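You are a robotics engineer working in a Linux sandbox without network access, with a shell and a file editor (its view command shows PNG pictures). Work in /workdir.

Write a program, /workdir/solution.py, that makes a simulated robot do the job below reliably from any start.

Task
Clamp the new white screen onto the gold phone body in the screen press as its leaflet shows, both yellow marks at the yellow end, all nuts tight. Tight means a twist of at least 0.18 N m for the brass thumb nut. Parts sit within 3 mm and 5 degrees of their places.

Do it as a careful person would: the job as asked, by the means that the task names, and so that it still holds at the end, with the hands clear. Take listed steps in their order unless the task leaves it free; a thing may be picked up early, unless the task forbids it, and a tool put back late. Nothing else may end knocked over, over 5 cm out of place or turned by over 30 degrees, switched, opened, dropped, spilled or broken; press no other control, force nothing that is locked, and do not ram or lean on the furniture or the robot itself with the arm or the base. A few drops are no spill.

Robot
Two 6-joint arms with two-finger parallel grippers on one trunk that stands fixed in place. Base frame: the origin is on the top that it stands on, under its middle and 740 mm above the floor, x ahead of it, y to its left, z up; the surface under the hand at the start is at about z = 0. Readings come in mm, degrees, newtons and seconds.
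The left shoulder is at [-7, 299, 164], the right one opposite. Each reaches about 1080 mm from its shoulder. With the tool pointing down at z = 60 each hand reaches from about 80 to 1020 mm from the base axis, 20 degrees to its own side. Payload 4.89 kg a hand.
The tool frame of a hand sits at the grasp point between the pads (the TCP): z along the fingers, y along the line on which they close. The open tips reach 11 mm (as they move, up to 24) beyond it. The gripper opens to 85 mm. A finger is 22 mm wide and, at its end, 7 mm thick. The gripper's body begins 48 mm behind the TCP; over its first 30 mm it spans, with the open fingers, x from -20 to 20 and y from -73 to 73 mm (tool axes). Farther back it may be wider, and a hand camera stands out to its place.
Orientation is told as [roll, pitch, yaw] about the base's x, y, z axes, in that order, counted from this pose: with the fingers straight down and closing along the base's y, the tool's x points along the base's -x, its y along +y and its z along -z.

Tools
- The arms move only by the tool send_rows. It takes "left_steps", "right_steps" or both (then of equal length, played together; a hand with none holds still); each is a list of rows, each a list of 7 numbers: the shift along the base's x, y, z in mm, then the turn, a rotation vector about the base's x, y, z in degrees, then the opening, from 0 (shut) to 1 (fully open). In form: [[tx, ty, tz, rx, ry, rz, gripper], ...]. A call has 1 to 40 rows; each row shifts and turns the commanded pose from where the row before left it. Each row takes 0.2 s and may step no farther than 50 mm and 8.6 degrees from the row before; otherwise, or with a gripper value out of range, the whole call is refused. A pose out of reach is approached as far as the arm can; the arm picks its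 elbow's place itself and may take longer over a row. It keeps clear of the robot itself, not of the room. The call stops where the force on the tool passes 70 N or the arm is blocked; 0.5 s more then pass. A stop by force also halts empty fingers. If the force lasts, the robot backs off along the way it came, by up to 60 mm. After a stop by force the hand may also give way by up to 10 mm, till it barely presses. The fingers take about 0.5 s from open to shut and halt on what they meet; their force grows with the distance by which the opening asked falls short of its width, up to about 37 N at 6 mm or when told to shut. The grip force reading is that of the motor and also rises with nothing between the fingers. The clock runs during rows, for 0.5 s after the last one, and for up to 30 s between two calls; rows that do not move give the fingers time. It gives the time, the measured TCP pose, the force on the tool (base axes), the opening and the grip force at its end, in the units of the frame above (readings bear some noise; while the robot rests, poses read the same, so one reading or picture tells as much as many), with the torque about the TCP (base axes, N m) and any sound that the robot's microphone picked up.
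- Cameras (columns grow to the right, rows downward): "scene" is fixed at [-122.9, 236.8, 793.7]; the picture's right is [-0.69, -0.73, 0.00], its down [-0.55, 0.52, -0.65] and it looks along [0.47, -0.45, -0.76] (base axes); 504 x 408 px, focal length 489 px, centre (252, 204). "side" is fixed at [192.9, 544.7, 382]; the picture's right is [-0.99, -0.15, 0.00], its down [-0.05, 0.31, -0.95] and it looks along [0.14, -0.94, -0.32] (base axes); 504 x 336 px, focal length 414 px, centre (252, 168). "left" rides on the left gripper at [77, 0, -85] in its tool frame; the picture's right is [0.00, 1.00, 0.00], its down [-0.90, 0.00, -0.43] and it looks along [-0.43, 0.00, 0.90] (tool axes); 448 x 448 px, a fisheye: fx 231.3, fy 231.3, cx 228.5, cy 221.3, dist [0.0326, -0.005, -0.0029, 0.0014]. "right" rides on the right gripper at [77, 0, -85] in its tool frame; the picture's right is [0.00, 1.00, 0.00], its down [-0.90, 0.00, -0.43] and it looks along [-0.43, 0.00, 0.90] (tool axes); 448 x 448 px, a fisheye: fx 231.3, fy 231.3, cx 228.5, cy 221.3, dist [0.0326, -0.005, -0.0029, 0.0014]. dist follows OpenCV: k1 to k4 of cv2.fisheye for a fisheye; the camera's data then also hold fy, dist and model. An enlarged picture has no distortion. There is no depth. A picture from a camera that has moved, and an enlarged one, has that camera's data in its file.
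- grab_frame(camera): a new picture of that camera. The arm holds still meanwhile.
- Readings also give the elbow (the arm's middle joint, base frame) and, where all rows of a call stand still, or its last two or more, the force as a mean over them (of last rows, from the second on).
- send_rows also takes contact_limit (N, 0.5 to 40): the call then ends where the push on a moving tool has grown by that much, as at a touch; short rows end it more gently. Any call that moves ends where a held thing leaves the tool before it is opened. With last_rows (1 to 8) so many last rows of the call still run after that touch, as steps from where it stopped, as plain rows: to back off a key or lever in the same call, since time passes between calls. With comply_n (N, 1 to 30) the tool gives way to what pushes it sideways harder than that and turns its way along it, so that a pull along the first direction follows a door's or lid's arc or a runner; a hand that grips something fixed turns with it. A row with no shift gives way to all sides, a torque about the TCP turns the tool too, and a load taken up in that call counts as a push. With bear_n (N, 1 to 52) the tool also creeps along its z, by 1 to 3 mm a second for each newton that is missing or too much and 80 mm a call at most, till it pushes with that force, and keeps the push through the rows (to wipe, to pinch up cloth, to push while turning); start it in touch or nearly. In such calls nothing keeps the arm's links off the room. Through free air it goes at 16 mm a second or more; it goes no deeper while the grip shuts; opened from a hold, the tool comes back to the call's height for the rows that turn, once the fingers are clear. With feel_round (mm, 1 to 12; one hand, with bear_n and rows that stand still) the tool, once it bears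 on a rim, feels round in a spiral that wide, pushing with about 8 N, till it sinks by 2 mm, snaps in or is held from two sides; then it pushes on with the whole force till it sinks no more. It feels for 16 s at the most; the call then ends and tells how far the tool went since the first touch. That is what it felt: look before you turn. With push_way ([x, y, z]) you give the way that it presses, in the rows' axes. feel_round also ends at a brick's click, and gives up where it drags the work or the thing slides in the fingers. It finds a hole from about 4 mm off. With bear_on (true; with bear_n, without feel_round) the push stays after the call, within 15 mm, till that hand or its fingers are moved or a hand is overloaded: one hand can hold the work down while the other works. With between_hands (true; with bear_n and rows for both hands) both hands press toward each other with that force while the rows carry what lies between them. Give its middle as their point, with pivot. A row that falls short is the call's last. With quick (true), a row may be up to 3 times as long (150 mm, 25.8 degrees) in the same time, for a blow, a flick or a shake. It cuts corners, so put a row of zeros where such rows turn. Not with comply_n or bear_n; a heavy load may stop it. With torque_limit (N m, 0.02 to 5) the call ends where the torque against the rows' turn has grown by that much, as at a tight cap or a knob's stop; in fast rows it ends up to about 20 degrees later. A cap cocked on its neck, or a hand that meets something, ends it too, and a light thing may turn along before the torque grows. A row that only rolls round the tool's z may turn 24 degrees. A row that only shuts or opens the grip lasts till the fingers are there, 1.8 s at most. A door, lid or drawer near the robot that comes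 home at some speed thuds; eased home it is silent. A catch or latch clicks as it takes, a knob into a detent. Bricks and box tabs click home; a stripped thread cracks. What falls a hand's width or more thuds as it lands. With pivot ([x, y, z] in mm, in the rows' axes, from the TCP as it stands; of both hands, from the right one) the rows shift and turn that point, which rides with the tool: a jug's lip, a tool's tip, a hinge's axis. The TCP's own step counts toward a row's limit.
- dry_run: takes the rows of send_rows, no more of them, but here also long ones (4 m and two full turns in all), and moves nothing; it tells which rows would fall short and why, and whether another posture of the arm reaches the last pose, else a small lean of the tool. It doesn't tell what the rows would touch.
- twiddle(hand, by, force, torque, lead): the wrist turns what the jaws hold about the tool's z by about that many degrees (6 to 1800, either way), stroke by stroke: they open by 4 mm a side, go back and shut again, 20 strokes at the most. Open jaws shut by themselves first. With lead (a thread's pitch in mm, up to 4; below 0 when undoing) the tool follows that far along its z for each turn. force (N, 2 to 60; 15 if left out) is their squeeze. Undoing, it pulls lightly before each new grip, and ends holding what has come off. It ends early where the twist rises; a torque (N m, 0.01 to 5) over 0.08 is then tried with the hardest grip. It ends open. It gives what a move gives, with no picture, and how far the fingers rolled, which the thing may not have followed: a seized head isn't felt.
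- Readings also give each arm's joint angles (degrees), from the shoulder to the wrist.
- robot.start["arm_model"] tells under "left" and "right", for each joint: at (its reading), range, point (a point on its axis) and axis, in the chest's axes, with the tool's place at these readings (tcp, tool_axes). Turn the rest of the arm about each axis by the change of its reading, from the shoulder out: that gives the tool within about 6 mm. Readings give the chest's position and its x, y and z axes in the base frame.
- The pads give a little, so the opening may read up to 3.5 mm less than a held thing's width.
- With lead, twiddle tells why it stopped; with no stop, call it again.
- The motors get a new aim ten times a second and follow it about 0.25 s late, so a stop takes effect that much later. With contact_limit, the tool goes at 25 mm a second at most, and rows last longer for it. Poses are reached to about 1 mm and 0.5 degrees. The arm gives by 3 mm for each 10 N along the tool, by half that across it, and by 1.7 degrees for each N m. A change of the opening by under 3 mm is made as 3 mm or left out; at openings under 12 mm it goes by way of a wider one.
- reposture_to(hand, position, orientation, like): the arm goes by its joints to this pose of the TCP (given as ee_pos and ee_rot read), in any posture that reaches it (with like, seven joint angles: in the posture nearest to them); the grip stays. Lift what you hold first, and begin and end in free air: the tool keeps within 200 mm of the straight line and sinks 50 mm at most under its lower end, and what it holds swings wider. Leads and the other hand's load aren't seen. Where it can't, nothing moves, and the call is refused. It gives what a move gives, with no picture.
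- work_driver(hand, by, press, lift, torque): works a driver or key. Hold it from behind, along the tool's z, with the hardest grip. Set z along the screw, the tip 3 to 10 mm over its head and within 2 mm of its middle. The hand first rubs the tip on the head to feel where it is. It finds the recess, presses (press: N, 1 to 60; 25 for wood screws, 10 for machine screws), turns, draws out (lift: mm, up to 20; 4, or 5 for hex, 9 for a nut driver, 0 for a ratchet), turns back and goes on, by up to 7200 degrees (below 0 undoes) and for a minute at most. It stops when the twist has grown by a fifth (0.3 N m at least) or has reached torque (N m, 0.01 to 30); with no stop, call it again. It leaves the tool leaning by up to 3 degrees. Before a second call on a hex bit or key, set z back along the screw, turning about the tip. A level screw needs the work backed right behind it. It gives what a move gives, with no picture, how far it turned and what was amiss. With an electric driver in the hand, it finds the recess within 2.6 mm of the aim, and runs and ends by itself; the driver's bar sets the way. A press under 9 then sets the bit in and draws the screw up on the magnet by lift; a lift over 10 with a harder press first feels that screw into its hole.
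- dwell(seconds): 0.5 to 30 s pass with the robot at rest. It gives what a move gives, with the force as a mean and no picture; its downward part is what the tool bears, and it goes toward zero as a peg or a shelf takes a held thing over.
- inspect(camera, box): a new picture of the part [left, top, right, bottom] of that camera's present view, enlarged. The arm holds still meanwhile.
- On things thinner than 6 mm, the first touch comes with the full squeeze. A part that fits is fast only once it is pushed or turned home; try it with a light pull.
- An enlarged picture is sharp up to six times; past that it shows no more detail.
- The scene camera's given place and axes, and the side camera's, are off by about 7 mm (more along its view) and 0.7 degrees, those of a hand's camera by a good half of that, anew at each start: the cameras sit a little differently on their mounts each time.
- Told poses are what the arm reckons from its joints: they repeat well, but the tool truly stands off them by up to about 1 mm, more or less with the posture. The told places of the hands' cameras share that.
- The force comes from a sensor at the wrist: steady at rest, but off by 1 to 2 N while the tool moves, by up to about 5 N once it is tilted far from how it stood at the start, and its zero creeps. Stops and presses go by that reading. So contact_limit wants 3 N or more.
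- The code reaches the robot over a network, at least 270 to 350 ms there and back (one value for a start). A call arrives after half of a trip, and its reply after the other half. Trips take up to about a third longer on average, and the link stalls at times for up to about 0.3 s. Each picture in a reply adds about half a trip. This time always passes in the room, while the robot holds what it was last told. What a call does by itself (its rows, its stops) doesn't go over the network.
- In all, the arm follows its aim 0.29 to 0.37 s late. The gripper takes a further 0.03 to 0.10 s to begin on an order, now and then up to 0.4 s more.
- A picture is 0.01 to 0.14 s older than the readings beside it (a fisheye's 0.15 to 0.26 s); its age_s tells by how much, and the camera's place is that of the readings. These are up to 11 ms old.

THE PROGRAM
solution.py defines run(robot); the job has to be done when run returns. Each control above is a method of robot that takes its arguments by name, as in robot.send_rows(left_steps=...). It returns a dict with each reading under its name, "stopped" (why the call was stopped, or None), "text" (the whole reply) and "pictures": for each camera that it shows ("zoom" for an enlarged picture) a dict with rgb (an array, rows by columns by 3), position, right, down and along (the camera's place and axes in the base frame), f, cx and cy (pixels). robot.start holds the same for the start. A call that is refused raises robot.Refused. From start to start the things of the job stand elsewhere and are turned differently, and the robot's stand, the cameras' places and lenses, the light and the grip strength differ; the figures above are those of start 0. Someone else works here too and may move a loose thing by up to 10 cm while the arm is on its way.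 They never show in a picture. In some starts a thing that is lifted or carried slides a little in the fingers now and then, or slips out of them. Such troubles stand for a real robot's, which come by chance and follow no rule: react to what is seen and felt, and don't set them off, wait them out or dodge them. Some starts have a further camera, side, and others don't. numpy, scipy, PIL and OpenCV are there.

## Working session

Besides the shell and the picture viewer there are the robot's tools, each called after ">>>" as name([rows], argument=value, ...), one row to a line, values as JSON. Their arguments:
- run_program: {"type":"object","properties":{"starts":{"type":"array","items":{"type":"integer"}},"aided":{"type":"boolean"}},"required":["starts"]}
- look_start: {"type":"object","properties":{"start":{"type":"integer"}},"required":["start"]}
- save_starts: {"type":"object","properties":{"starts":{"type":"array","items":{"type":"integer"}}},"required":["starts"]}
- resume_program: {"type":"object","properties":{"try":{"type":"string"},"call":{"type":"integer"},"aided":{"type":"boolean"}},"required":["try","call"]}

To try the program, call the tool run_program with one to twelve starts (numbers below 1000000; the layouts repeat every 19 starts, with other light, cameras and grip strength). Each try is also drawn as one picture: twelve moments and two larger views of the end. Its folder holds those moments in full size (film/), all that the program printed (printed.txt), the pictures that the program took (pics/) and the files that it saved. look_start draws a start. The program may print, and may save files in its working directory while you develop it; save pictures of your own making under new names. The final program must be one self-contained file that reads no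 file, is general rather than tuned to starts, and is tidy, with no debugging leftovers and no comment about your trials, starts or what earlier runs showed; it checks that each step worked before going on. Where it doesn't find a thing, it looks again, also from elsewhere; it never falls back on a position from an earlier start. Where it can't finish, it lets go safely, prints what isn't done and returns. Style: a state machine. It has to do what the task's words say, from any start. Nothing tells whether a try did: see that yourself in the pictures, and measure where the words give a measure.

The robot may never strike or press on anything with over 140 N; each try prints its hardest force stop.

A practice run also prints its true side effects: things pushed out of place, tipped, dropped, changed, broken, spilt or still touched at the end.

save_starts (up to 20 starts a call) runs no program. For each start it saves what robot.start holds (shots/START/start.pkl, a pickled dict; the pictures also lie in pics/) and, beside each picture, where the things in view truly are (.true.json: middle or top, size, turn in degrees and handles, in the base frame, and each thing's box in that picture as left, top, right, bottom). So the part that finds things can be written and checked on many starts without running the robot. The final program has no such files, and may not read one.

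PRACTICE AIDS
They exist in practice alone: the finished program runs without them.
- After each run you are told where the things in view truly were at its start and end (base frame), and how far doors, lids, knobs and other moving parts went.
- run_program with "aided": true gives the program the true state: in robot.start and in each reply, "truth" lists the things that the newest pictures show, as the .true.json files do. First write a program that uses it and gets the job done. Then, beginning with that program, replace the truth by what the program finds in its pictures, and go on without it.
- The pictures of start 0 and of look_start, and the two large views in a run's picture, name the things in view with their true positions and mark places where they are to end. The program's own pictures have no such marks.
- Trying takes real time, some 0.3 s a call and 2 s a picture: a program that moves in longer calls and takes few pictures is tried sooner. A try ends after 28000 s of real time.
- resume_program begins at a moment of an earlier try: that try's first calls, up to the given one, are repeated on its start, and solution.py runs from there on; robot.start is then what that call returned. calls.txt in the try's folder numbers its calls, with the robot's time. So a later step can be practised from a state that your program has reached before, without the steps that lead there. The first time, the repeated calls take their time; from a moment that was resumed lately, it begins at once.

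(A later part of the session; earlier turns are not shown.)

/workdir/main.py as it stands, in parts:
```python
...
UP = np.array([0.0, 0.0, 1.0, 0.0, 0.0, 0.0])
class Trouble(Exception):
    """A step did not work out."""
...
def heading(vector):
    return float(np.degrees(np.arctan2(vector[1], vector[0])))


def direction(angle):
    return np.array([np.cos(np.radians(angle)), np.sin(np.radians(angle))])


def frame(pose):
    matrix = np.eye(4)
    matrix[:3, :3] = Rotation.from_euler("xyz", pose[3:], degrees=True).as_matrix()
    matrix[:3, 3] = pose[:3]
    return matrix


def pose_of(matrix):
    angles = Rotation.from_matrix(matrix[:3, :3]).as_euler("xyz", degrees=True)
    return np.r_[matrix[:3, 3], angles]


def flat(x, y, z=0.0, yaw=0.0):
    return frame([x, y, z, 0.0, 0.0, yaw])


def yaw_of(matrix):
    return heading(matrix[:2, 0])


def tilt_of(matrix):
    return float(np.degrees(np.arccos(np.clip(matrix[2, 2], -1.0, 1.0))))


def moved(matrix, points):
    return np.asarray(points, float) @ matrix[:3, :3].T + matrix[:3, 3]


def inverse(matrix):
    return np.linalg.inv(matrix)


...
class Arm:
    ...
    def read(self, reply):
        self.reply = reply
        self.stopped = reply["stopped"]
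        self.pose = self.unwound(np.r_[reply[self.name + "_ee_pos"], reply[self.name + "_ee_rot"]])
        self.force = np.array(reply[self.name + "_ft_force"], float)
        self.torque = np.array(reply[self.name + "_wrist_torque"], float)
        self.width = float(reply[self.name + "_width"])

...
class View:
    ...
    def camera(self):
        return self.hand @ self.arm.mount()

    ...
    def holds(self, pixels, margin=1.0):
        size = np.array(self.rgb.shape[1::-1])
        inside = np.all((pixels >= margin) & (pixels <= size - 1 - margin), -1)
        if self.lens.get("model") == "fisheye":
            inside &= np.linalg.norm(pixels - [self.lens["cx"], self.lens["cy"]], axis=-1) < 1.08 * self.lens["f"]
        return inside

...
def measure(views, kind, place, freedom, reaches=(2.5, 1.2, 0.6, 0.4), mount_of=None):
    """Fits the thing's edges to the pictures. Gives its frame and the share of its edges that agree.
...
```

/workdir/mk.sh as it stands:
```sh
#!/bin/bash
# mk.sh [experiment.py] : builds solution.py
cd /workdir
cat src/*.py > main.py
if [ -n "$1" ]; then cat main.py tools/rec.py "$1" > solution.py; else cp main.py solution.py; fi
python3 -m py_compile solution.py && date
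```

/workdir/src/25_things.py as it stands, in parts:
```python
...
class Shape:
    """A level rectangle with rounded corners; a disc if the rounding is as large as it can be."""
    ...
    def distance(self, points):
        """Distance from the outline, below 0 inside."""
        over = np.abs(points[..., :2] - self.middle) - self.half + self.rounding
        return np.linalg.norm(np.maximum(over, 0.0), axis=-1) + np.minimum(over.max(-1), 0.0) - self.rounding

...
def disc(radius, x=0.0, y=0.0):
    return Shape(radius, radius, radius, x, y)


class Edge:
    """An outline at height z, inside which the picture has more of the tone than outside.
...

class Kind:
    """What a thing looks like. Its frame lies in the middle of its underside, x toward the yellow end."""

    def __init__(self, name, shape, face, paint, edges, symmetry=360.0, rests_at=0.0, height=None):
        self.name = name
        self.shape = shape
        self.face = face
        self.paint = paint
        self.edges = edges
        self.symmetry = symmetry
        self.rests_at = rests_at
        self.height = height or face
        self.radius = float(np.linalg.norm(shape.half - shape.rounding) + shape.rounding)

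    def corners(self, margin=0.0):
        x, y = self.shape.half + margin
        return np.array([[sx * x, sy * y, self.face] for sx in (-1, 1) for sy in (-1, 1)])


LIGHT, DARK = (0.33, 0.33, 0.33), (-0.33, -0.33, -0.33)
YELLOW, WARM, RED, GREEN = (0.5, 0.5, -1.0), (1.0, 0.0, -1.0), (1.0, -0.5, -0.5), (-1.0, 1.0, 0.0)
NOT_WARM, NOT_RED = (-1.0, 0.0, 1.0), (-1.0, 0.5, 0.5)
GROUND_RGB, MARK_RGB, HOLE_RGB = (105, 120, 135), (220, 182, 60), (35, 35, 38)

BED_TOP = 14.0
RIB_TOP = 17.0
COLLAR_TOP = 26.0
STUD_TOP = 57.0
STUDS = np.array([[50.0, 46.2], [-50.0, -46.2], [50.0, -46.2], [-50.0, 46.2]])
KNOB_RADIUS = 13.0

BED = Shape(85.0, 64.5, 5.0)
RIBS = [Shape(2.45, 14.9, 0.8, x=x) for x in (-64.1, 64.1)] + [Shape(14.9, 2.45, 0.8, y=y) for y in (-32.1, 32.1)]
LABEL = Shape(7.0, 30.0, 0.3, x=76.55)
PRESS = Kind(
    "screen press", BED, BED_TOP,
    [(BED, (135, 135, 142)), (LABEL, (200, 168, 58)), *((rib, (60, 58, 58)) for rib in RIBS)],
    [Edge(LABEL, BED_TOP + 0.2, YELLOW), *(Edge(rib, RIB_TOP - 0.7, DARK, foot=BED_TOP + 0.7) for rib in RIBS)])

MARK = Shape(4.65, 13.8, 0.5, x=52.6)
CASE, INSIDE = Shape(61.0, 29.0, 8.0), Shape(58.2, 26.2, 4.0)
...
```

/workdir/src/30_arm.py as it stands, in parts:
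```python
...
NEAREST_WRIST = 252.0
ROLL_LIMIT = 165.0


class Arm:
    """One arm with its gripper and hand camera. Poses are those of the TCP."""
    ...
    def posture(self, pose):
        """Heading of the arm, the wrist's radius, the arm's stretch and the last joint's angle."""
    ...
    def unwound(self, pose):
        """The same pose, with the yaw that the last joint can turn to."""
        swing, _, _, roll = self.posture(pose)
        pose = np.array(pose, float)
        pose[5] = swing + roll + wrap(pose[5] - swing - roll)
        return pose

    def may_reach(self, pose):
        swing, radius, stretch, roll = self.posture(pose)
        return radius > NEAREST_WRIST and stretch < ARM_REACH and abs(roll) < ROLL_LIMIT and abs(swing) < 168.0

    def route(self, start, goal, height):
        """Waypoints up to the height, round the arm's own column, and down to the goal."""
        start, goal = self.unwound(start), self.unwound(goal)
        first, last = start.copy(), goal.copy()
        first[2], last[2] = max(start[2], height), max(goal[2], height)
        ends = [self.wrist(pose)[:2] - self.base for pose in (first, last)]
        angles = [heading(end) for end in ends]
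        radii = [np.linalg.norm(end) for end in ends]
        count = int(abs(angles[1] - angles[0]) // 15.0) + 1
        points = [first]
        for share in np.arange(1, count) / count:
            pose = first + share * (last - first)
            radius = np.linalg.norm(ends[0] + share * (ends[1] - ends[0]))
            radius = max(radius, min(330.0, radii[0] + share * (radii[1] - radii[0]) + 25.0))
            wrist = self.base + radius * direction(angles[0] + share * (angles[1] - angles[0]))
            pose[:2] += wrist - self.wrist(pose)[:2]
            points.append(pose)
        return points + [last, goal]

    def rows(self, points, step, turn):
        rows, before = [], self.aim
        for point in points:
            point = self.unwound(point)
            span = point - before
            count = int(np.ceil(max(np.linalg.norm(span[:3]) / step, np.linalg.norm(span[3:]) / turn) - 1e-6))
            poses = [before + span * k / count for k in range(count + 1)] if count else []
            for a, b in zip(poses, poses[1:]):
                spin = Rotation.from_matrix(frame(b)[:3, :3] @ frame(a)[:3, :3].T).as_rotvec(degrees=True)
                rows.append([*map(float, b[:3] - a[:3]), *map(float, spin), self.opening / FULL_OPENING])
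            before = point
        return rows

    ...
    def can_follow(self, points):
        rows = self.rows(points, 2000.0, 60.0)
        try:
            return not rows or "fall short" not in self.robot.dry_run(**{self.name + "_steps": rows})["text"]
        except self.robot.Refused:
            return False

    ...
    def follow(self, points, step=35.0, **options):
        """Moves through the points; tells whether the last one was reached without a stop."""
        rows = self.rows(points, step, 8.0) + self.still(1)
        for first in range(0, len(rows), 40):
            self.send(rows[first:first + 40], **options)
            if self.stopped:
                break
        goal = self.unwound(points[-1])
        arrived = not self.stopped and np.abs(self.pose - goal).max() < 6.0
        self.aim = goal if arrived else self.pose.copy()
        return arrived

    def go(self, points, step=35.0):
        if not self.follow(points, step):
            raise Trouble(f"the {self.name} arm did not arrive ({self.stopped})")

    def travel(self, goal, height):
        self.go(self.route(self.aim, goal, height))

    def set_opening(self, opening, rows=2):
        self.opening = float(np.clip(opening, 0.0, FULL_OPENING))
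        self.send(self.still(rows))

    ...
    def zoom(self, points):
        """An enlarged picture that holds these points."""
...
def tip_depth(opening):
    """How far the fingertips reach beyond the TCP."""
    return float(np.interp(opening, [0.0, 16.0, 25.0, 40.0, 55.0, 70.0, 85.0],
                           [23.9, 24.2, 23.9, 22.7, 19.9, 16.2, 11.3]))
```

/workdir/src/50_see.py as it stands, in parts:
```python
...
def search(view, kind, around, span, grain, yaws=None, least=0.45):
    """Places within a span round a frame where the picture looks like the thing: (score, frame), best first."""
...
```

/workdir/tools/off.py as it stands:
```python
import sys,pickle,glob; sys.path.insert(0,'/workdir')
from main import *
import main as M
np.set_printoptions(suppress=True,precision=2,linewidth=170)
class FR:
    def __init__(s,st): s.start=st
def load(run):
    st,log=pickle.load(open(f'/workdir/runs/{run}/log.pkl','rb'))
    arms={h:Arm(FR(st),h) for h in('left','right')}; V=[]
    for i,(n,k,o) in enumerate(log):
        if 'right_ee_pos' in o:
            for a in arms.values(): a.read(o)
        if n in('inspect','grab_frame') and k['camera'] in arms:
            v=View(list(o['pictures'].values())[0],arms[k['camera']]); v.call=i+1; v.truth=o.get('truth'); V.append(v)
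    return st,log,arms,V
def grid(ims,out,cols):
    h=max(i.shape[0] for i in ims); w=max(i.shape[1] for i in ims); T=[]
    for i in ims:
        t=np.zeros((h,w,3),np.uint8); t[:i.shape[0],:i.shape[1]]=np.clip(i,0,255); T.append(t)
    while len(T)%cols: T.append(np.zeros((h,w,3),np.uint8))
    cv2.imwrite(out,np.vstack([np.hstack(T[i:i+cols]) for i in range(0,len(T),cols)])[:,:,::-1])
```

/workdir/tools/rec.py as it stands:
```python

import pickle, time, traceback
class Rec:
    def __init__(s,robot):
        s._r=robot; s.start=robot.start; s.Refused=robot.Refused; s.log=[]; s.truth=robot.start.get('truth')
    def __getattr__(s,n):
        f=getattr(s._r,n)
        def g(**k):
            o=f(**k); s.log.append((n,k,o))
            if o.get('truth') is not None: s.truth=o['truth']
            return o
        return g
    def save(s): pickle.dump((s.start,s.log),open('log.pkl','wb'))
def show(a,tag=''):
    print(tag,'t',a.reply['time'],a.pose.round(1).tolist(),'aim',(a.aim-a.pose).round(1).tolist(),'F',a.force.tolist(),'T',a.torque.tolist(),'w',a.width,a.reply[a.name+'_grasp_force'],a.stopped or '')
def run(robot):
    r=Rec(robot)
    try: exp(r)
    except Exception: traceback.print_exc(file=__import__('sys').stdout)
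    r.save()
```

```bash
cd /workdir && python3 - <<'E'
import pickle,numpy as np
np.set_printoptions(suppress=True,linewidth=200)
st,log=pickle.load(open('/workdir/runs/010_start0/log.pkl','rb'))
c=np.zeros(3); prev=None
for i,(n,k,o) in enumerate(log[1:87]):
    if i>0: c+=np.array(k['right_steps'])[:,:3].sum(0)
    p=np.r_[np.array(o['right_ee_pos'])-[357,-40,100],o['right_ee_rot']].round(1); j=o['right_joint angles']
    if prev is None or (p!=prev).any(): print(i,c.round(1),p,j)
    prev=p
E
```

```text
0 [0. 0. 0.] [-0.9  0.1  0.2  0.   0.1 -0.1] [35.9, 7.5, 0.0, 120.8, 128.3, 89.9, 36.0]
1 [0.2 0.  0. ] [-1.   0.   0.3  0.1  0.1 -0.1] [35.9, 7.4, 0.0, 120.9, 128.2, 89.9, 36.0]
2 [0.4 0.  0. ] [-0.6 -0.7  0.4  0.1  0.1 -0.1] [35.8, 7.4, 0.0, 120.9, 128.3, 89.9, 35.9]
3 [0.6 0.  0. ] [ 0.3  0.3  0.4  0.   0.1 -0.1] [35.8, 7.6, 0.0, 120.7, 128.2, 89.9, 35.9]
4 [0.8 0.  0. ] [ 0.3  0.2  0.4  0.   0.1 -0.1] [35.8, 7.6, 0.0, 120.7, 128.2, 89.9, 35.9]
5 [1. 0. 0.] [ 0.4  0.2  0.4  0.   0.1 -0.1] [35.8, 7.6, 0.0, 120.7, 128.2, 89.9, 35.9]
6 [1.2 0.  0. ] [ 0.3  0.2  0.4  0.   0.1 -0.1] [35.8, 7.6, 0.0, 120.7, 128.2, 89.9, 35.9]
7 [1.4 0.  0. ] [ 0.3  0.2  0.4  0.1  0.1 -0.1] [35.8, 7.6, 0.0, 120.7, 128.2, 89.9, 35.9]
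8 [1.6 0.  0. ] [ 1.  -0.6  0.4  0.1  0.1 -0.1] [35.7, 7.5, 0.0, 120.7, 128.2, 89.9, 35.8]
9 [1.8 0.  0. ] [ 1.  -0.5  0.4  0.1  0.1 -0.1] [35.7, 7.5, 0.0, 120.7, 128.2, 89.9, 35.8]
10 [2. 0. 0.] [ 1.  -0.6  0.4  0.   0.1 -0.1] [35.7, 7.5, 0.0, 120.7, 128.2, 89.9, 35.8]
11 [2.2 0.  0. ] [ 1.6  0.1  0.6  0.   0.1 -0.1] [35.7, 7.7, 0.0, 120.6, 128.2, 89.9, 35.8]
20 [1.6 0.  0. ] [ 1.  -0.4  0.2  0.1  0.1 -0.1] [35.7, 7.6, 0.0, 120.7, 128.3, 89.9, 35.8]
21 [1.4 0.  0. ] [ 1.  -0.4  0.2  0.   0.1 -0.1] [35.7, 7.6, 0.0, 120.7, 128.3, 89.9, 35.8]
22 [1.2 0.  0. ] [ 0.2  0.2  0.4  0.   0.1 -0.1] [35.8, 7.6, 0.0, 120.7, 128.3, 89.9, 35.9]
23 [1. 0. 0.] [ 0.3  0.2  0.4  0.   0.1 -0.1] [35.8, 7.6, 0.0, 120.7, 128.3, 89.9, 35.9]
25 [0.6 0.  0. ] [ 0.3  0.2  0.4  0.1  0.1 -0.1] [35.8, 7.6, 0.0, 120.7, 128.3, 89.9, 35.9]
27 [0.2 0.  0. ] [-0.4 -0.6  0.4  0.1  0.1 -0.1] [35.8, 7.4, 0.0, 120.9, 128.3, 89.9, 35.9]
28 [0. 0. 0.] [-0.4 -0.5  0.4  0.   0.1 -0.1] [35.8, 7.4, 0.0, 120.9, 128.3, 89.9, 35.9]
29 [0.  0.2 0. ] [-0.4 -0.5  0.4  0.1  0.1 -0.1] [35.8, 7.4, 0.0, 120.9, 128.3, 89.9, 35.9]
30 [0.  0.4 0. ] [-1.   0.   0.3  0.1  0.1 -0.1] [35.9, 7.5, 0.0, 120.9, 128.3, 89.9, 36.0]
32 [0.  0.8 0. ] [-0.5  0.9  0.2  0.   0.1 -0.1] [35.9, 7.6, 0.0, 120.7, 128.3, 89.9, 36.1]
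33 [0. 1. 0.] [-0.6  0.9  0.2  0.   0.1 -0.1] [35.9, 7.6, 0.0, 120.7, 128.3, 89.9, 36.1]
34 [0.  1.2 0. ] [-0.5  0.9  0.2  0.   0.1 -0.1] [35.9, 7.6, 0.0, 120.7, 128.3, 89.9, 36.1]
35 [0.  1.4 0. ] [-0.5  0.9  0.2  0.1  0.1 -0.1] [35.9, 7.6, 0.0, 120.7, 128.3, 89.9, 36.1]
36 [0.  1.6 0. ] [-0.6  0.9  0.2  0.   0.1 -0.1] [35.9, 7.6, 0.0, 120.7, 128.3, 89.9, 36.1]
37 [0.  1.8 0. ] [-1.3  1.5  0.2  0.   0.1 -0.1] [36.1, 7.6, 0.0, 120.7, 128.3, 89.9, 36.2]
39 [0.  2.2 0. ] [-0.3  2.3  0.1  0.   0.1 -0.1] [36.1, 7.7, 0.0, 120.5, 128.2, 89.9, 36.2]
40 [0.  2.4 0. ] [-0.3  2.2  0.1  0.   0.1 -0.1] [36.1, 7.7, 0.0, 120.5, 128.2, 89.9, 36.2]
41 [0.  2.6 0. ] [-0.3  2.3  0.1  0.1  0.1 -0.1] [36.1, 7.7, 0.0, 120.5, 128.2, 89.9, 36.2]
42 [0.  2.8 0. ] [-0.3  2.2  0.1  0.   0.1 -0.1] [36.1, 7.7, 0.0, 120.5, 128.2, 89.9, 36.2]
43 [0.  2.6 0. ] [-0.3  2.3  0.1  0.1  0.1 -0.1] [36.1, 7.7, 0.0, 120.5, 128.2, 89.9, 36.2]
44 [0.  2.4 0. ] [-0.3  2.2  0.1  0.   0.1 -0.1] [36.1, 7.7, 0.0, 120.5, 128.2, 89.9, 36.2]
45 [0.  2.2 0. ] [-0.3  2.2  0.1  0.1  0.1 -0.1] [36.1, 7.7, 0.0, 120.5, 128.2, 89.9, 36.2]
47 [0.  1.8 0. ] [-0.3  2.2  0.1  0.   0.1 -0.1] [36.1, 7.7, 0.0, 120.5, 128.2, 89.9, 36.2]
48 [0.  1.6 0. ] [-1.1  1.4  0.3  0.1  0.1 -0.1] [36.1, 7.6, 0.0, 120.7, 128.3, 89.9, 36.2]
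49 [0.  1.4 0. ] [-0.5  0.8  0.2  0.1  0.1 -0.1] [35.9, 7.6, 0.0, 120.7, 128.3, 89.9, 36.1]
50 [0.  1.2 0. ] [-0.6  0.9  0.2  0.   0.1 -0.1] [35.9, 7.6, 0.0, 120.7, 128.3, 89.9, 36.1]
52 [0.  0.8 0. ] [-0.6  0.9  0.2  0.1  0.1 -0.1] [35.9, 7.6, 0.0, 120.7, 128.3, 89.9, 36.1]
54 [0.  0.4 0. ] [-0.6  0.9  0.2  0.   0.1 -0.1] [35.9, 7.6, 0.0, 120.7, 128.3, 89.9, 36.1]
55 [0.  0.2 0. ] [-1.1  0.3  0.1  0.1  0.1 -0.1] [35.9, 7.5, 0.0, 120.9, 128.3, 89.9, 36.0]
56 [0. 0. 0.] [-1.1  0.3  0.1  0.   0.1 -0.1] [35.9, 7.5, 0.0, 120.9, 128.3, 89.9, 36.0]
57 [0.  0.  0.2] [-0.5 -0.5  0.2  0.   0.1 -0.1] [35.8, 7.5, 0.0, 120.9, 128.3, 89.9, 35.9]
59 [0.  0.  0.6] [-0.3 -0.5  1.1  0.   0.1 -0.1] [35.8, 7.4, 0.0, 120.8, 128.1, 89.9, 35.9]
60 [0.  0.  0.8] [-0.3 -0.5  1.1  0.1  0.1 -0.1] [35.8, 7.4, 0.0, 120.8, 128.1, 89.9, 35.9]
61 [0. 0. 1.] [-0.3 -0.5  1.1  0.   0.1 -0.1] [35.8, 7.4, 0.0, 120.8, 128.1, 89.9, 35.9]
63 [0.  0.  1.4] [-0.3 -0.5  1.1  0.1  0.1 -0.1] [35.8, 7.4, 0.0, 120.8, 128.1, 89.9, 35.9]
64 [0.  0.  1.6] [-0.5 -0.3  2.1  0.   0.1 -0.1] [35.8, 7.3, 0.0, 120.7, 128.0, 89.9, 35.9]
65 [0.  0.  1.8] [-0.5 -0.3  2.   0.   0.1 -0.1] [35.8, 7.3, 0.0, 120.7, 128.0, 89.9, 35.9]
67 [0.  0.  2.2] [-0.5 -0.3  2.   0.1  0.1 -0.1] [35.8, 7.3, 0.0, 120.7, 128.0, 89.9, 35.9]
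68 [0.  0.  2.4] [-0.5 -0.3  2.   0.   0.1 -0.1] [35.8, 7.3, 0.0, 120.7, 128.0, 89.9, 35.9]
69 [0.  0.  2.6] [-0.5 -0.4  3.   0.   0.1 -0.1] [35.8, 7.2, 0.0, 120.7, 127.8, 89.9, 35.9]
74 [0. 0. 2.] [-0.4 -0.5  1.9  0.   0.1 -0.1] [35.8, 7.3, 0.0, 120.7, 128.0, 89.9, 35.9]
75 [0.  0.  1.8] [-0.4 -0.5  1.9  0.1  0.1 -0.1] [35.8, 7.3, 0.0, 120.7, 128.0, 89.9, 35.9]
76 [0.  0.  1.6] [-0.4 -0.5  1.9  0.   0.1 -0.1] [35.8, 7.3, 0.0, 120.7, 128.0, 89.9, 35.9]
78 [0.  0.  1.2] [-0.4 -0.5  1.9  0.1  0.1 -0.1] [35.8, 7.3, 0.0, 120.7, 128.0, 89.9, 35.9]
79 [0. 0. 1.] [-0.5 -0.3  0.7  0.   0.1 -0.1] [35.8, 7.4, 0.0, 120.8, 128.2, 89.9, 35.9]
82 [0.  0.  0.4] [-0.5 -0.3  0.8  0.   0.1 -0.1] [35.8, 7.4, 0.0, 120.8, 128.2, 89.9, 35.9]
83 [0.  0.  0.2] [-0.5 -0.3  0.7  0.   0.1 -0.1] [35.8, 7.4, 0.0, 120.8, 128.2, 89.9, 35.9]
84 [0. 0. 0.] [-0.5 -0.4  0.1  0.1  0.1 -0.1] [35.8, 7.5, 0.0, 120.9, 128.3, 89.9, 35.9]
85 [ 13.7 -23.    0. ] [ 12.6 -23.1   0.4   0.3   0.1 -27.7] [32.5, 6.2, 0.0, 122.4, 128.8, 89.8, 60.2]
```

```bash
cd /workdir && python3 - <<'E'
s=open('src/25_things.py').read()
i=s.index('class Kind:')
s=s[:i]+'''class Kind:
    """What a thing looks like and how it is held.

    Its frame lies in the middle of its underside, x toward the yellow end. `face` is the height
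    of what the camera sees, `width` what the fingers hold, `tips` how high their ends stay.
    """

    def __init__(self, name, shape, face, paint, edges, symmetry=360.0, rests_at=0.0, height=None,
                 width=None, tips=1.5):
        self.name = name
        self.shape = shape
        self.face = face
        self.paint = paint
        self.edges = edges
        self.symmetry = symmetry
        self.rests_at = rests_at
        self.height = height or face
        self.width = width or 2.0 * shape.half[1]
        self.tips = tips
        self.radius = float(np.linalg.norm(shape.half - shape.rounding) + shape.rounding)

    def corners(self, margin=0.0):
        x, y = self.shape.half + margin
        return np.array([[sx * x, sy * y, self.face] for sx in (-1, 1) for sy in (-1, 1)])


LIGHT, DARK = (0.33, 0.33, 0.33), (-0.33, -0.33, -0.33)
YELLOW, RED, GREEN = (0.3, 0.7, -1.0), (1.0, -0.5, -0.5), (-1.0, 1.0, 0.0)
NOT_WARM, NOT_RED = (-1.0, 0.0, 1.0), (-1.0, 0.5, 0.5)
GROUND_RGB, MARK_RGB, HOLE_RGB = (105, 120, 135), (220, 182, 60), (35, 35, 38)

BED_TOP = 14.0
RIB_TOP = 17.0
STUD_TOP = 57.0
STUDS = np.array([[50.0, 46.0], [-50.0, -46.0], [50.0, -46.0], [-50.0, 46.0]])

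BED = Shape(85.0, 64.5, 5.0)
RIBS = [Shape(2.45, 14.9, 0.8, x=x) for x in (-64.1, 64.1)] + [Shape(14.9, 2.45, 0.8, y=y) for y in (-32.1, 32.1)]
LABEL = Shape(7.0, 30.0, 0.3, x=76.55)
PRESS = Kind(
    "screen press", BED, BED_TOP,
    [(BED, (135, 135, 142)), (LABEL, (200, 168, 58)), *((rib, (60, 58, 58)) for rib in RIBS)],
    [Edge(LABEL, BED_TOP + 0.2, YELLOW), *(Edge(rib, RIB_TOP - 0.7, DARK, foot=BED_TOP + 0.7) for rib in RIBS)],
    height=STUD_TOP + 6.0)

MARK = Shape(4.7, 13.8, 0.5, x=52.55)
CASE, INSIDE = Shape(61.0, 29.0, 8.0), Shape(58.3, 26.25, 4.0)
BATTERY, STRIP = Shape(31.7, 22.2, 0.5, x=-11.35), Shape(3.6, 16.75, 0.3, x=-51.45)
BODY = Kind(
    "gold phone body", CASE, 6.2,
    [(CASE, (225, 200, 160)), (INSIDE, (90, 88, 92)), (Shape(14.0, 25.0, x=38.0), (120, 118, 115)),
     (BATTERY, (64, 62, 60)), (STRIP, (75, 120, 85)), (MARK, MARK_RGB)],
    [Edge(INSIDE, 6.2, DARK), Edge(BATTERY, 6.2, DARK), Edge(STRIP, 6.2, GREEN), Edge(MARK, 6.2, YELLOW)],
    height=7.0, tips=3.3)

GLASS, DISPLAY = Shape(59.4, 27.35, 7.0), Shape(44.25, 24.35)
SCREEN = Kind(
    "new white screen", GLASS, 3.0,
    [(GLASS, (235, 232, 225)), (DISPLAY, (70, 70, 72)), (MARK, MARK_RGB)],
    [Edge(GLASS, 3.0, LIGHT), Edge(DISPLAY, 3.0, DARK), Edge(MARK, 3.0, YELLOW)],
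    rests_at=13.0, tips=0.8)

SHEET, KNOB, HOLES = Shape(63.9, 57.9), disc(13.5), [disc(3.88, *stud) for stud in STUDS]
PLATE = Kind(
    "red pressure plate", SHEET, 9.0,
    [(SHEET, (165, 65, 62)), (KNOB, (85, 62, 60)), *((hole, HOLE_RGB) for hole in HOLES)],
    [Edge(SHEET, 9.0, RED, foot=3.0), *(Edge(hole, 9.0, NOT_RED) for hole in HOLES)],
    symmetry=180.0, height=33.0, width=26.0, tips=12.0)

BUFFER = Kind(
    "orange buffer", disc(8.0), 16.0,
    [(disc(8.0), (205, 105, 58)), (disc(3.5), (70, 42, 35))],
    [Edge(disc(8.0), 16.0, YELLOW), Edge(disc(3.5), 16.0, NOT_WARM)], symmetry=0.0, tips=2.5)

NUT = Kind(
    "brass thumb nut", disc(12.5), 14.0,
    [(disc(12.5), (180, 140, 62)), (disc(3.2), HOLE_RGB)],
    [Edge(disc(12.6), 14.0, YELLOW), Edge(disc(3.2), 14.0, NOT_WARM)], symmetry=0.0, tips=2.5)

PARTS = (BODY, SCREEN, PLATE, BUFFER, NUT)
SEATS = {BODY: BED_TOP, SCREEN: 20.0, PLATE: 23.0, BUFFER: 32.0, NUT: 48.0}
'''
open('src/25_things.py','w').write(s)
E
./mk.sh; cat > /tmp/m.py <<'E'
import sys,time,json; sys.path.insert(0,'/workdir/tools')
from off import *
st,log,arms,V=load('009_start0'); R=arms['right']; R.mount_error=np.array([-2.38,-3.26,6.65,0.14,0.18,0.17])
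G=[V[:8],V[8:15],V[15:23],V[23:28],V[28:]]
for g,k,P in zip(G,PARTS,(flat(184,-25,0,159),flat(262,-216,13,-12),flat(445,-241,0,87),flat(348,-336),flat(301,-443))):
    if g is G[3]: k=NUT
    if g is G[4]: k=BUFFER
    rot=[5,5,5] if k.symmetry else [0,0,0]
    P,s=measure(g,k,P,[5,5,5,*rot]); print(k.name,pose_of(P),round(s,2))
    for v in g:
        Q,s=measure([v],k,P,[5,5,5,*rot]); print('    ',pose_of(inverse(P)@Q),round(s,2))
E
python3 /tmp/m.py
```

```text
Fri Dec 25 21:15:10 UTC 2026
gold phone body [184.49 -24.82   0.38  -0.13  -0.03 159.02] 0.89
     [-0.03  0.09  0.15 -0.05 -0.09  0.03] 1.0
     [ 0.06 -0.22  0.23 -0.09 -0.26  0.01] 1.0
     [ 0.32  0.11  0.19 -0.03 -0.1   0.06] 1.0
     [ 0.13 -0.09  0.15 -0.   -0.07  0.06] 1.0
     [-0.28  0.06  0.05 -0.48 -0.22  0.08] 1.0
     [ 0.   -0.09  0.38  0.42  0.15 -0.03] 1.0
     [-0.01  0.28  0.59  0.51 -0.09 -0.08] 1.0
     [-0.26 -0.37 -0.14 -0.07 -0.18  0.1 ] 1.0
new white screen [ 262.74 -216.29   12.69    0.2     0.08  -12.63] 0.89
     [-0.26 -0.09 -0.05 -0.14 -0.36  0.05] 1.0
     [-0.01  0.01 -0.41 -0.08 -0.42 -0.02] 1.0
     [ 0.08  0.    0.09 -0.17 -0.26 -0.03] 1.0
     [ 0.01 -0.08 -0.05 -0.24 -0.11  0.  ] 1.0
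     [ 0.01  0.1   0.08 -0.05 -0.09 -0.01] 1.0
     [-0.03 -0.59  0.38  0.22 -0.04 -0.03] 1.0
     [ 0.03  0.16 -0.17 -0.16  0.37  0.06] 1.0
red pressure plate [ 445.26 -241.53   -0.02   -0.03   -0.11   86.83] 0.94
     [-0.02  0.22 -0.1  -0.05 -0.02 -0.01] 1.0
     [ 0.03 -0.08  0.12 -0.1  -0.04  0.01] 1.0
     [-0.01 -0.46 -0.2   0.32 -0.16  0.15] 0.87
     [ 0.05 -1.56 -0.46  0.93  0.   -0.06] 0.68
     [-0.02  0.07 -0.12 -0.04 -0.18  0.04] 1.0
     [ 0.    0.04  0.11 -0.05  0.01 -0.09] 1.0
     [-0.26  0.17  0.25  0.02 -0.06 -0.09] 1.0
     [ 0.02 -0.12 -0.12  0.23 -0.01  0.05] 0.98
brass thumb nut [ 348.18 -335.88   -0.3     0.      0.      0.  ] 0.69
     [-0.53  0.23  1.73  0.    0.    0.  ] 1.0
     [-1.04 -0.07  1.98  0.    0.    0.  ] 0.93
     [-0.01 -0.25  2.98  0.    0.    0.  ] 0.99
     [ 0.14 -0.47  1.43  0.    0.    0.  ] 1.0
     [0.09 1.27 1.77 0.   0.   0.  ] 0.94
orange buffer [ 301.39 -443.14   -0.05    0.      0.      0.  ] 0.98
     [-0.06 -0.09  0.28  0.    0.    0.  ] 1.0
     [0.12 0.18 0.8  0.   0.   0.  ] 0.99
```

```bash
cd /workdir && python3 - <<'E'
s=open('src/25_things.py').read()
s=s.replace("Edge(SHEET, 9.0, RED, foot=3.0)","Edge(SHEET, 9.0, RED)")
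s=s.replace("[Edge(disc(12.6), 14.0, YELLOW), Edge(disc(3.2), 14.0, NOT_WARM)]","[Edge(disc(12.75), 13.8, YELLOW), Edge(disc(3.27), 13.8, NOT_WARM)]")
s=s.replace("""    of what the camera sees, `width` what the fingers hold, `tips` how high their ends stay.
""","""    of what the camera sees, `blocks` are the outlines and heights of what stands in a hand's way,
    `width` is what the fingers hold and `tips` how high their ends stay.
""")
s=s.replace("rests_at=0.0, height=None,","rests_at=0.0, blocks=None,").replace("self.height = height or face","self.blocks = blocks or [(shape, face + 1.0)]")
s=s.replace("    height=STUD_TOP + 6.0)","    blocks=[(BED, BED_TOP), *((disc(7.0, *stud), STUD_TOP) for stud in STUDS)])")
s=s.replace("    height=7.0, tips=3.3)","    tips=3.3)").replace("height=33.0, width","blocks=[(SHEET, 9.0), (KNOB, 33.0)], width")
open('src/25_things.py','w').write(s)

s=open('src/30_arm.py').read()
i=s.index('    def route('); j=s.index('    def rows(')
s=s[:i]+'''    def route(self, start, goal, height):
        """Waypoints up to the height, over to the goal and down; long ways lead round a ring near the column."""
        start, goal = self.unwound(start), self.unwound(goal)
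        first, last = start.copy(), goal.copy()
        first[2], last[2] = max(start[2], height), max(goal[2], height)
        ends = [self.wrist(pose)[:2] - self.base for pose in (first, last)]
        angles = [heading(end) for end in ends]
        radii = [np.linalg.norm(end) for end in ends]
        if height < ABOVE_ALL:
            radii = np.minimum(radii, RING)
        count = int(abs(angles[1] - angles[0]) // 15.0) + 1
        points = [first]
        for share in np.arange(count + 1) / count if count > 1 else []:
            pose = first + share * (last - first)
            radius = radii[0] + share * (radii[1] - radii[0])
            wrist = self.base + radius * direction(angles[0] + share * (angles[1] - angles[0]))
            pose[:2] += wrist - self.wrist(pose)[:2]
            points.append(pose)
        return points + [last, goal]

'''+s[j:]
s=s.replace("ROLL_LIMIT = 165.0\n","ROLL_LIMIT = 168.0\nRING = 350.0\nCARRY_HEIGHT = 115.0\nABOVE_ALL = 310.0\n")
s=s.replace("""        goal = self.unwound(points[-1])
        arrived = not self.stopped and np.abs(self.pose - goal).max() < 6.0
        self.aim = goal if arrived else self.pose.copy()
        return arrived
""","""        goal = self.unwound(points[-1])
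        miss = np.inf if self.stopped else np.abs(self.pose - goal).max()
        self.aim = goal if miss < 2.0 else self.pose.copy()
        return miss < 6.0
""")
s=s.replace("""    def travel(self, goal, height):
        self.go(self.route(self.aim, goal, height))
""","""    def travel(self, goal, height=CARRY_HEIGHT):
        self.go(self.route(self.aim, goal, height))

    def settle(self, goal, lever=0.0):
        \"\"\"Goes to a pose more closely than one move does. `lever` is the size of what the hand holds.\"\"\"
        goal = self.unwound(goal)
        self.go([goal], step=10.0)
        bias = np.zeros(6)
        for attempt in range(10):
            miss = goal - self.pose
            off = np.linalg.norm(np.r_[miss[:2], 0.7 * miss[2], lever * np.radians(miss[5])])
            if off < 0.3 + 0.03 * attempt:
                break
            bias += 0.6 * miss * [1.0, 1.0, 1.0, 0.0, 0.0, 1.0]
            self.go([goal + bias + np.r_[0.0, 0.0, 0.0, 0.15 * direction(137.0 * attempt), 0.0]])
        self.aim -= bias

    def lower(self, depth, limit=5.0, step=1.0):
        \"\"\"Goes straight down until it touches something; tells whether it did.\"\"\"
        self.follow([self.aim - depth * UP], step, contact_limit=limit)
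        return bool(self.stopped)

    def work(self, tool, **options):
        \"\"\"Calls a control that moves the arm in its own way.\"\"\"
        self.read(tool(**options))
        self.aim = self.pose.copy()
""")
open('src/30_arm.py','w').write(s)
E
cat > src/60_plan.py <<'E'


# ---------------------------------------------------------------- choosing grips

LEANS = (0.0, 8.0, -8.0, 15.0, -15.0, 22.0, -22.0, 30.0, -30.0, 38.0, 45.0, 51.0)
HOVER = 35.0


class Thing:
    """A thing whose place is known or suspected."""

    def __init__(self, kind, place, score=1.0):
        self.kind = kind
        self.place = place
        self.score = score

    def gap(self, points):
        """How far the nearest of these points is from the thing."""
        local = moved(inverse(self.place), points)
        return min(np.maximum(shape.distance(local), local[:, 2] - top).min() for shape, top in self.kind.blocks)


def level(kind, place):
    """The frame of the thing as if it lay level, with the middle of its face where it is."""
    x, y, z = moved(place, [0.0, 0.0, kind.face])
    return flat(x, y, z - kind.face, yaw_of(place))


def span(kind):
    """The opening with which the fingers come down round a thing."""
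    return kind.width + 13.0


def grip_on(kind, yaw, lean):
    """The hand's frame in that of the thing it holds. It leans about the line on which the fingers close."""
    along = np.clip(0.4 * lean, -9.0, 9.0)
    rise = (11.0 - abs(along)) * np.sin(np.radians(abs(lean)))
    return frame([0.0, 0.0, kind.tips + rise, 0.0, lean, yaw]) @ flat(-along, 0.0, tip_depth(kind.width))


def room(hand, opening, things):
    """How far the hand stays from the things, and its body from the table."""
    inner, tip = opening / 2.0, -tip_depth(opening)
    profile = ((inner, tip), (inner + 7.0, tip), (inner + 12.0, tip + 18.0), (inner + 26.0, tip + 38.0))
    fingers = [(x, side * y, z) for x in (-11.0, 0.0, 11.0) for side in (-1.0, 1.0) for y, z in profile]
    body = [(x, y, 48.0) for x in (-20.0, 20.0) for y in np.linspace(-1.0, 1.0, 7) * max(inner + 31.0, 62.0)]
    body += [(x, y, 82.0) for x in (-102.0, -82.0, -62.0, 38.0, 55.0) for y in (-15.0, 15.0)]
    points = moved(hand, fingers + body)
    return min([points[len(fingers):, 2].min() - 5.0] + [thing.gap(points) for thing in things])


def awkwardness(arm, hand, opening, things):
    """How much speaks against working in this pose; infinite where it can't be done."""
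    pose = pose_of(hand)
    if not (arm.may_reach(pose) and arm.may_reach(pose + HOVER * UP)):
        return np.inf
    gap = room(hand, opening, things)
    return np.inf if gap < 0.5 else 0.04 * abs(arm.posture(pose)[3]) + 4.0 * max(0.0, 8.0 - gap)


def turns_of(kind, place):
    """The frames in which a thing stands in its place equally well."""
    return [place @ flat(0.0, 0.0, yaw=yaw) for yaw in np.arange(0.0, 360.0, kind.symmetry or 15.0)]


def ways_to_move(arm, kind, place, targets, most_lean, things):
    """Pairs of a grip and a target frame with which the arm can take the thing and set it down, best first."""
    yaws = (0.0, 180.0) if kind in (BODY, SCREEN) else np.arange(0.0, 360.0, 15.0)
    ways = []
    for lean in (lean for lean in LEANS if abs(lean) <= most_lean):
        if ways and min(way[0] for way in ways) < abs(lean):
            yield from (way[1:] for way in sorted(ways, key=lambda way: way[0])[:6])
            ways = []
        grips = [grip_on(kind, yaw, lean) for yaw in yaws]
        taking = [(awkwardness(arm, place @ grip, span(kind), things), grip) for grip in grips]
        for cost, grip in sorted(taking, key=lambda entry: entry[0])[:8]:
            if cost < np.inf:
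                setting = [awkwardness(arm, target @ grip, span(kind), things) for target in targets]
                if min(setting) < np.inf:
                    ways.append((abs(lean) + cost + min(setting), grip, targets[int(np.argmin(setting))]))
    yield from (way[1:] for way in sorted(ways, key=lambda way: way[0])[:6])
E
cat > src/70_job.py <<'E'


# ---------------------------------------------------------------- the job

PARKING = np.array([400.0, 430.0, 380.0, 0.0, 0.0, 0.0])
SURVEYS = ((430.0, (-65.0, -15.0, 25.0, 58.0)), (330.0, (-85.0, -45.0, -5.0, 35.0, 68.0)),
           (520.0, (-50.0, -20.0, 10.0, 40.0, 62.0)))
LEAN_AT_SEAT = {BODY: 30.0, SCREEN: 30.0, PLATE: 30.0, BUFFER: 0.0, NUT: 0.0}
GUIDE_DEPTH = {BODY: 3.0, SCREEN: 1.0, PLATE: 31.0, BUFFER: 25.0, NUT: 9.0}
SNUG, TIGHT = 0.06, 0.26


def note(*a):
    print(*[np.round(x, 2).tolist() if isinstance(x, (np.ndarray, float)) else x for x in a])


class Job:
    """The state machine. Each state is a method that returns the next state."""

    def __init__(self, robot):
        self.robot = robot
        self.arm = Arm(robot, "right")
        self.press = None
        self.loose = []
        self.fixed = []
        self.held = None

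    # ------------------------------------------------------------ looking

    def survey(self, kinds, tour):
        """Looks over the table from above and notes where things of these kinds seem to be."""
        radius, headings = SURVEYS[tour % len(SURVEYS)]
        if self.arm.pose[5] > 0.0:
            headings = headings[::-1]
        seen = []
        for angle in headings:
            self.arm.travel(np.r_[self.arm.base + radius * direction(angle), 330.0, 0.0, 15.0, angle], ABOVE_ALL)
            view = self.arm.view()
            middle = self.arm.base + (radius - 70.0) * direction(angle)
            for kind in kinds:
                around, grain = flat(*middle, kind.rests_at, angle), 3.5 if kind.symmetry else 1.5
                seen += [Thing(kind, place, score) for score, place in search(view, kind, around, 300.0, grain)]
        self.loose = [thing for thing in self.loose if thing.kind not in kinds]
        for thing in sorted(seen, key=lambda thing: -thing.score):
            reach = thing.kind.shape.half.min() + 8.0
            if not any(other.kind is thing.kind and np.linalg.norm(other.place[:2, 3] - thing.place[:2, 3]) < reach
                       for other in self.loose):
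                self.loose.append(thing)

    def examine(self, thing):
        """Looks at a suspected thing from two places high above. Gives its frame, or None if it isn't there."""
        kind, guess = thing.kind, thing.place
        offset = guess[:2, 3] - self.arm.base
        radius, views, rays = np.clip(np.linalg.norm(offset) + 20.0, 260.0, 680.0), [], []
        for side in (-1.0, 1.0):
            angle = heading(offset) + side * np.degrees(45.0 / radius)
            self.arm.travel(np.r_[self.arm.base + radius * direction(angle), ABOVE_ALL, 0.0, 20.0, angle], ABOVE_ALL)
            view = self.arm.zoom(moved(guess, kind.corners(40.0)))
            yaws = np.r_[-12.0:13.0:3.0, 168.0:193.0:3.0] if kind.symmetry else None
            found = search(view, kind, guess, 32.0, 1.5 if kind.symmetry else 0.7, yaws)
            if not found:
                return None
            guess = found[0][1]
            views.append(view)
            rays.append((view.camera()[:3, 3], moved(guess, [0.0, 0.0, kind.face])))
        place = flat(*crossing(rays) - [0.0, 0.0, kind.face], yaw_of(guess))
        place, support = measure(views, kind, place, [5.0, 5.0, 5.0] + [5.0 if kind.symmetry else 0.0] * 3, (4.0, 2.5, 1.2, 0.8))
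        note("examine", kind.name, thing.score, pose_of(place), support)
        return place if support > 0.55 and -10.0 < place[2, 3] < 65.0 else None

    def locate(self, kind):
        """Finds a loose thing of this kind."""
        for tour in range(1, 5):
            for thing in sorted((thing for thing in self.loose if thing.kind is kind), key=lambda thing: -thing.score)[:7]:
                place = self.examine(thing)
                self.loose.remove(thing)
                if place is not None and not (kind in (BUFFER, NUT) and self.on_stud(place)):
                    self.loose = [other for other in self.loose
                                  if np.linalg.norm(other.place[:2, 3] - place[:2, 3]) > kind.shape.half.min()]
                    self.loose.append(Thing(kind, place, 2.0))
                    return self.loose[-1]
            self.survey([kind], tour)
        raise Trouble(f"no {kind.name} is to be seen")

    def on_stud(self, place):
        local = moved(inverse(self.press), place[:3, 3])
        return np.linalg.norm(STUDS - local[:2], axis=1).min() < 4.0 and local[2] > 20.0

    def look_closely(self, kind, guess, reach=6.0):
        """Measures a thing that is near the hand or in it. Gives its frame and how well it fits."""
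        view = self.arm.zoom(moved(guess, kind.corners(reach + 6.0)))
        yaws = np.arange(-2.0, 2.1) * reach / 3.0 if kind.symmetry else None
        found = search(view, kind, guess, reach, 1.0 if kind.symmetry else 0.5, yaws, 0.2)
        starts = [guess] + [place for _, place in found[:1]]
        freedom = [5.0] * 5 + [5.0 if kind.symmetry else 0.0]
        place, support = max((measure([view], kind, start, freedom) for start in starts), key=lambda fit: fit[1])
        note("  look", kind.name, pose_of(inverse(guess) @ place), support)
        change = inverse(guess) @ place
        if not kind.symmetry and abs(moved(change, [0.0, 0.0, kind.face])[2] - kind.face) < 2.0 and tilt_of(change) < 4.0:
            x, y, _ = moved(change, [0.0, 0.0, kind.face])
            place, _ = measure([view], kind, guess @ flat(x, y), [5.0, 5.0, 0.0, 0.0, 0.0, 0.0])
            note("      ", pose_of(inverse(guess) @ place), _)
        return place, support

    def calibrate(self, guess):
        """Measures the press and the camera's seat on the hand together, from several sides."""
        arm, views = self.arm, []
        radial = heading(guess[:2, 3] - arm.base)
        for turn, shift, lean in ((-120.0, 20.0, 0.0), (-40.0, -40.0, 0.0), (0.0, 60.0, 25.0), (40.0, 0.0, -15.0),
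                                  (120.0, 0.0, 0.0), (80.0, 70.0, 20.0)):
            yaw = radial + turn
            pose = np.r_[guess[:2, 3] + shift * direction(yaw), 125.0, 0.0, lean, yaw]
            if arm.may_reach(pose) and arm.can_follow(arm.route(arm.aim, pose, 125.0)):
                arm.travel(pose, 125.0)
                views.append(arm.zoom(moved(guess, PRESS.corners(5.0))))
        arm.mount_error = np.zeros(6)
        return measure(views, PRESS, guess, [10.0, 10.0, 0.0, 0.0, 0.0, 5.0], (9.0, 6.0, 4.0, 2.5, 1.2, 0.6, 0.4), arm)

    # ------------------------------------------------------------ handling

    def obstacles(self, but=None):
        return self.fixed + [thing for thing in self.loose if thing.score > 0.7 and thing is not but
                             and (but is None or np.linalg.norm(thing.place[:2, 3] - but.place[:2, 3]) > 12.0)]

    def plan(self, thing, target, most_lean):
        """A grip and a target frame for which the arm reaches both ends, or None."""
        arm, place = self.arm, level(thing.kind, thing.place)
        for grip, frame_there in ways_to_move(arm, thing.kind, place, turns_of(thing.kind, target), most_lean,
                                              self.obstacles(thing)):
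            take, put = pose_of(place @ grip), pose_of(frame_there @ grip)
            if arm.can_follow(arm.route(arm.aim, take, CARRY_HEIGHT) + arm.route(take, put, CARRY_HEIGHT)):
                return grip, frame_there
        return None

    def free_spot(self, kind):
        """A bare place on the table between the parts, where the upright hand has room."""
        things, base = self.obstacles(), self.arm.base
        last = heading(self.press[:2, 3] - base)
        spots = [np.r_[base + radius * direction(angle), 0.0]
                 for radius in (285.0, 310.0, 335.0) for angle in np.arange(-10.0, last + 10.0, 4.0)]
        gaps = [min(kind.radius + 35.0, *(thing.gap(spot[None]) for thing in things)) for spot in spots]
        spot = spots[int(np.argmax(gaps + 0.01 * np.arange(len(spots))))]
        return flat(*spot, heading(spot[:2] - base))

    def take(self, thing, grip):
        """Picks the thing up."""
        arm, kind, place = self.arm, thing.kind, level(thing.kind, thing.place)
        arm.opening = span(kind)
        arm.travel(pose_of(place @ grip) + HOVER * UP)
        place, support = self.look_closely(kind, place)
        if support < 0.6:
            thing.score = 0.7
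            raise Trouble(f"the {kind.name} is no longer where it was")
        place = level(kind, place)
        goal = pose_of(place @ grip)
        arm.go([goal + HOVER * UP])
        if arm.lower(HOVER - 1.0, limit=7.0, step=4.0):
            raise Trouble(f"the fingers met something on their way to the {kind.name}")
        arm.settle(goal)
        arm.set_opening(kind.width - 7.0, 3)
        note("  take", kind.name, arm.pose, goal - arm.pose, "w", arm.width, arm.reply["right_grasp_force"], arm.force)
        if abs(arm.width - kind.width + 1.0) > 4.0:
            raise Trouble(f"the fingers missed the {kind.name}")
        self.loose.remove(thing)
        self.held = Thing(kind, inverse(frame(arm.pose)) @ place)
        arm.go([arm.aim + HOVER * UP], step=12.0)

    def bring(self, target, above):
        """Carries the held thing over the target. Gives the pose in which the hand sets it there."""
        arm, held = self.arm, self.held
        arm.travel(pose_of(target @ inverse(held.place)) + above * UP)
        place, support = self.look_closely(held.kind, frame(arm.pose) @ held.place, 9.0)
        note("  bring w", arm.width, arm.force)
        if support < 0.6:
            raise Trouble(f"the {held.kind.name} is not in the hand as it should be")
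        held.place = inverse(frame(arm.pose)) @ place
        return arm.unwound(pose_of(target @ inverse(held.place)))

    def let_go(self):
        """Opens the fingers a little and takes the hand up."""
        self.arm.set_opening(self.held.kind.width + 10.0, 3)
        self.held = None
        self.arm.go([self.arm.aim + HOVER * UP], step=12.0)

    def fetch(self, kind, seat):
        """Takes a thing of this kind in a grip that suits its seat, by way of a free spot if need be."""
        thing = self.locate(kind)
        way = self.plan(thing, seat, LEAN_AT_SEAT[kind])
        if way is None:
            way = self.plan(thing, self.free_spot(kind), max(LEANS))
            if way is None:
                raise Trouble(f"the {kind.name} is out of reach")
            self.take(thing, way[0])
            goal = self.bring(way[1], HOVER)
            self.arm.go([goal + 4.0 * UP], step=12.0)
            self.arm.lower(6.0, limit=4.0)
            note("  staged", self.arm.pose - goal, self.arm.stopped)
            thing = Thing(kind, way[1], 2.0)
            self.loose.append(thing)
            self.let_go()
            way = self.plan(thing, seat, LEAN_AT_SEAT[kind])
            if way is None:
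                raise Trouble(f"the {kind.name} is out of reach")
        self.take(thing, way[0])
        return way[1]

    def seat(self, kind, stud=(0.0, 0.0)):
        return self.press @ flat(*stud, SEATS[kind])

    # ------------------------------------------------------------ states

    def prepare(self):
        Arm(self.robot, "left").travel(PARKING, PARKING[2])
        self.survey([PRESS, *PARTS], 0)
        guess = max((thing for thing in self.loose if thing.kind is PRESS), key=lambda thing: thing.score)
        self.loose = [thing for thing in self.loose if thing.kind is not PRESS]
        for thing in self.loose:
            if thing.score > 0.6:
                note("seen", thing.kind.name, thing.score, pose_of(thing.place)[[0, 1, 5]])
        self.press, support = self.calibrate(guess.place)
        note("press", pose_of(guess.place), pose_of(self.press), support, self.arm.mount_error)
        self.fixed = [Thing(PRESS, self.press)]
E
cat >> src/50_see.py <<'E'


def crossing(rays):
    """The point that is nearest to all rays, each given by two of its points."""
    matrix, vector = np.zeros((3, 3)), np.zeros(3)
    for start, through in rays:
        way = (through - start) / np.linalg.norm(through - start)
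        across = np.eye(3) - np.outer(way, way)
        matrix, vector = matrix + across, vector + across @ start
    return np.linalg.solve(matrix, vector)
E
cat > tools/rec.py <<'E'


import pickle, time, traceback, os, sys
class Rec:
    def __init__(s,robot):
        s._r=robot; s.start=robot.start; s.Refused=robot.Refused; s.log=[]; s.truth=robot.start.get('truth')
    def __getattr__(s,n):
        f=getattr(s._r,n)
        def g(**k):
            o=f(**k); s.log.append((n,k,o))
            if o.get('truth') is not None: s.truth=o['truth']
            return o
        return g
    def save(s): pickle.dump((s.start,s.log),open('log.pkl','wb'))
def show(a,tag=''):
    print(tag,'t',a.reply['time'],a.pose.round(1).tolist(),'F',a.force.tolist(),'T',a.torque.tolist(),'w',a.width,a.reply[a.name+'_grasp_force'],a.stopped or '')
def said(a): print('   >>',' | '.join(l for l in a.reply['text'].split('\n') if not l.startswith(('left_','right_','chest','time','truth')))[:600])
KN={k.name:k for k in (PRESS,*PARTS)}
def checkpoint(j,tag):
    j.arm.go([j.arm.aim])
    pack=lambda T:[(t.kind.name,t.place,t.score) for t in T]
    a={k:v for k,v in vars(j.arm).items() if k!='robot'}
    o={k:v for k,v in vars(j).items() if k not in('robot','arm','loose','fixed','held') and not callable(v)}
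    pickle.dump((a,o,pack(j.loose),pack(j.fixed),pack([j.held] if j.held else [])),open(f'cp_{tag}.pkl','wb'))
    print('CHECKPOINT',tag,'after own calls',len(j.robot.log))
def restore(robot,path):
    a,o,lo,fi,he=pickle.load(open('/workdir/runs/'+path,'rb')); un=lambda T:[Thing(KN[n],p,s) for n,p,s in T]
    j=Job.__new__(Job); j.robot=robot; j.arm=Arm.__new__(Arm); vars(j.arm).update(a); j.arm.robot=robot; vars(j).update(o)
    j.loose,j.fixed,j.held=un(lo),un(fi),(un(he) or [None])[0]; j.arm.read(robot.start)
    return j
def run(robot):
    r=Rec(robot)
    try: exp(r)
    except Exception: traceback.print_exc(file=sys.stdout)
    r.save()
E
cat > /tmp/e.py <<'E'
def exp(robot):
    j=Job(robot); a=j.arm
    t=time.process_time(); j.prepare(); print('cpu',time.process_time()-t)
    checkpoint(j,'prep')
    for kind in (BODY,SCREEN):
        target=j.fetch(kind,j.seat(kind))
        goal=j.bring(target,HOVER)
        checkpoint(j,kind.name.split()[-1])
        a.settle(goal+(GUIDE_DEPTH[kind]+1.2)*UP,kind.radius); note('settled',a.pose-goal)
        a.lower(GUIDE_DEPTH[kind]+3.2,4.0,0.5); note('lowered',a.pose-goal); show(a); said(a)
        j.let_go()
        j.look_closely(kind,target)
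    checkpoint(j,'both')
E
./mk.sh /tmp/e.py
```

```text
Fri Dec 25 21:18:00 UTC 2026
```

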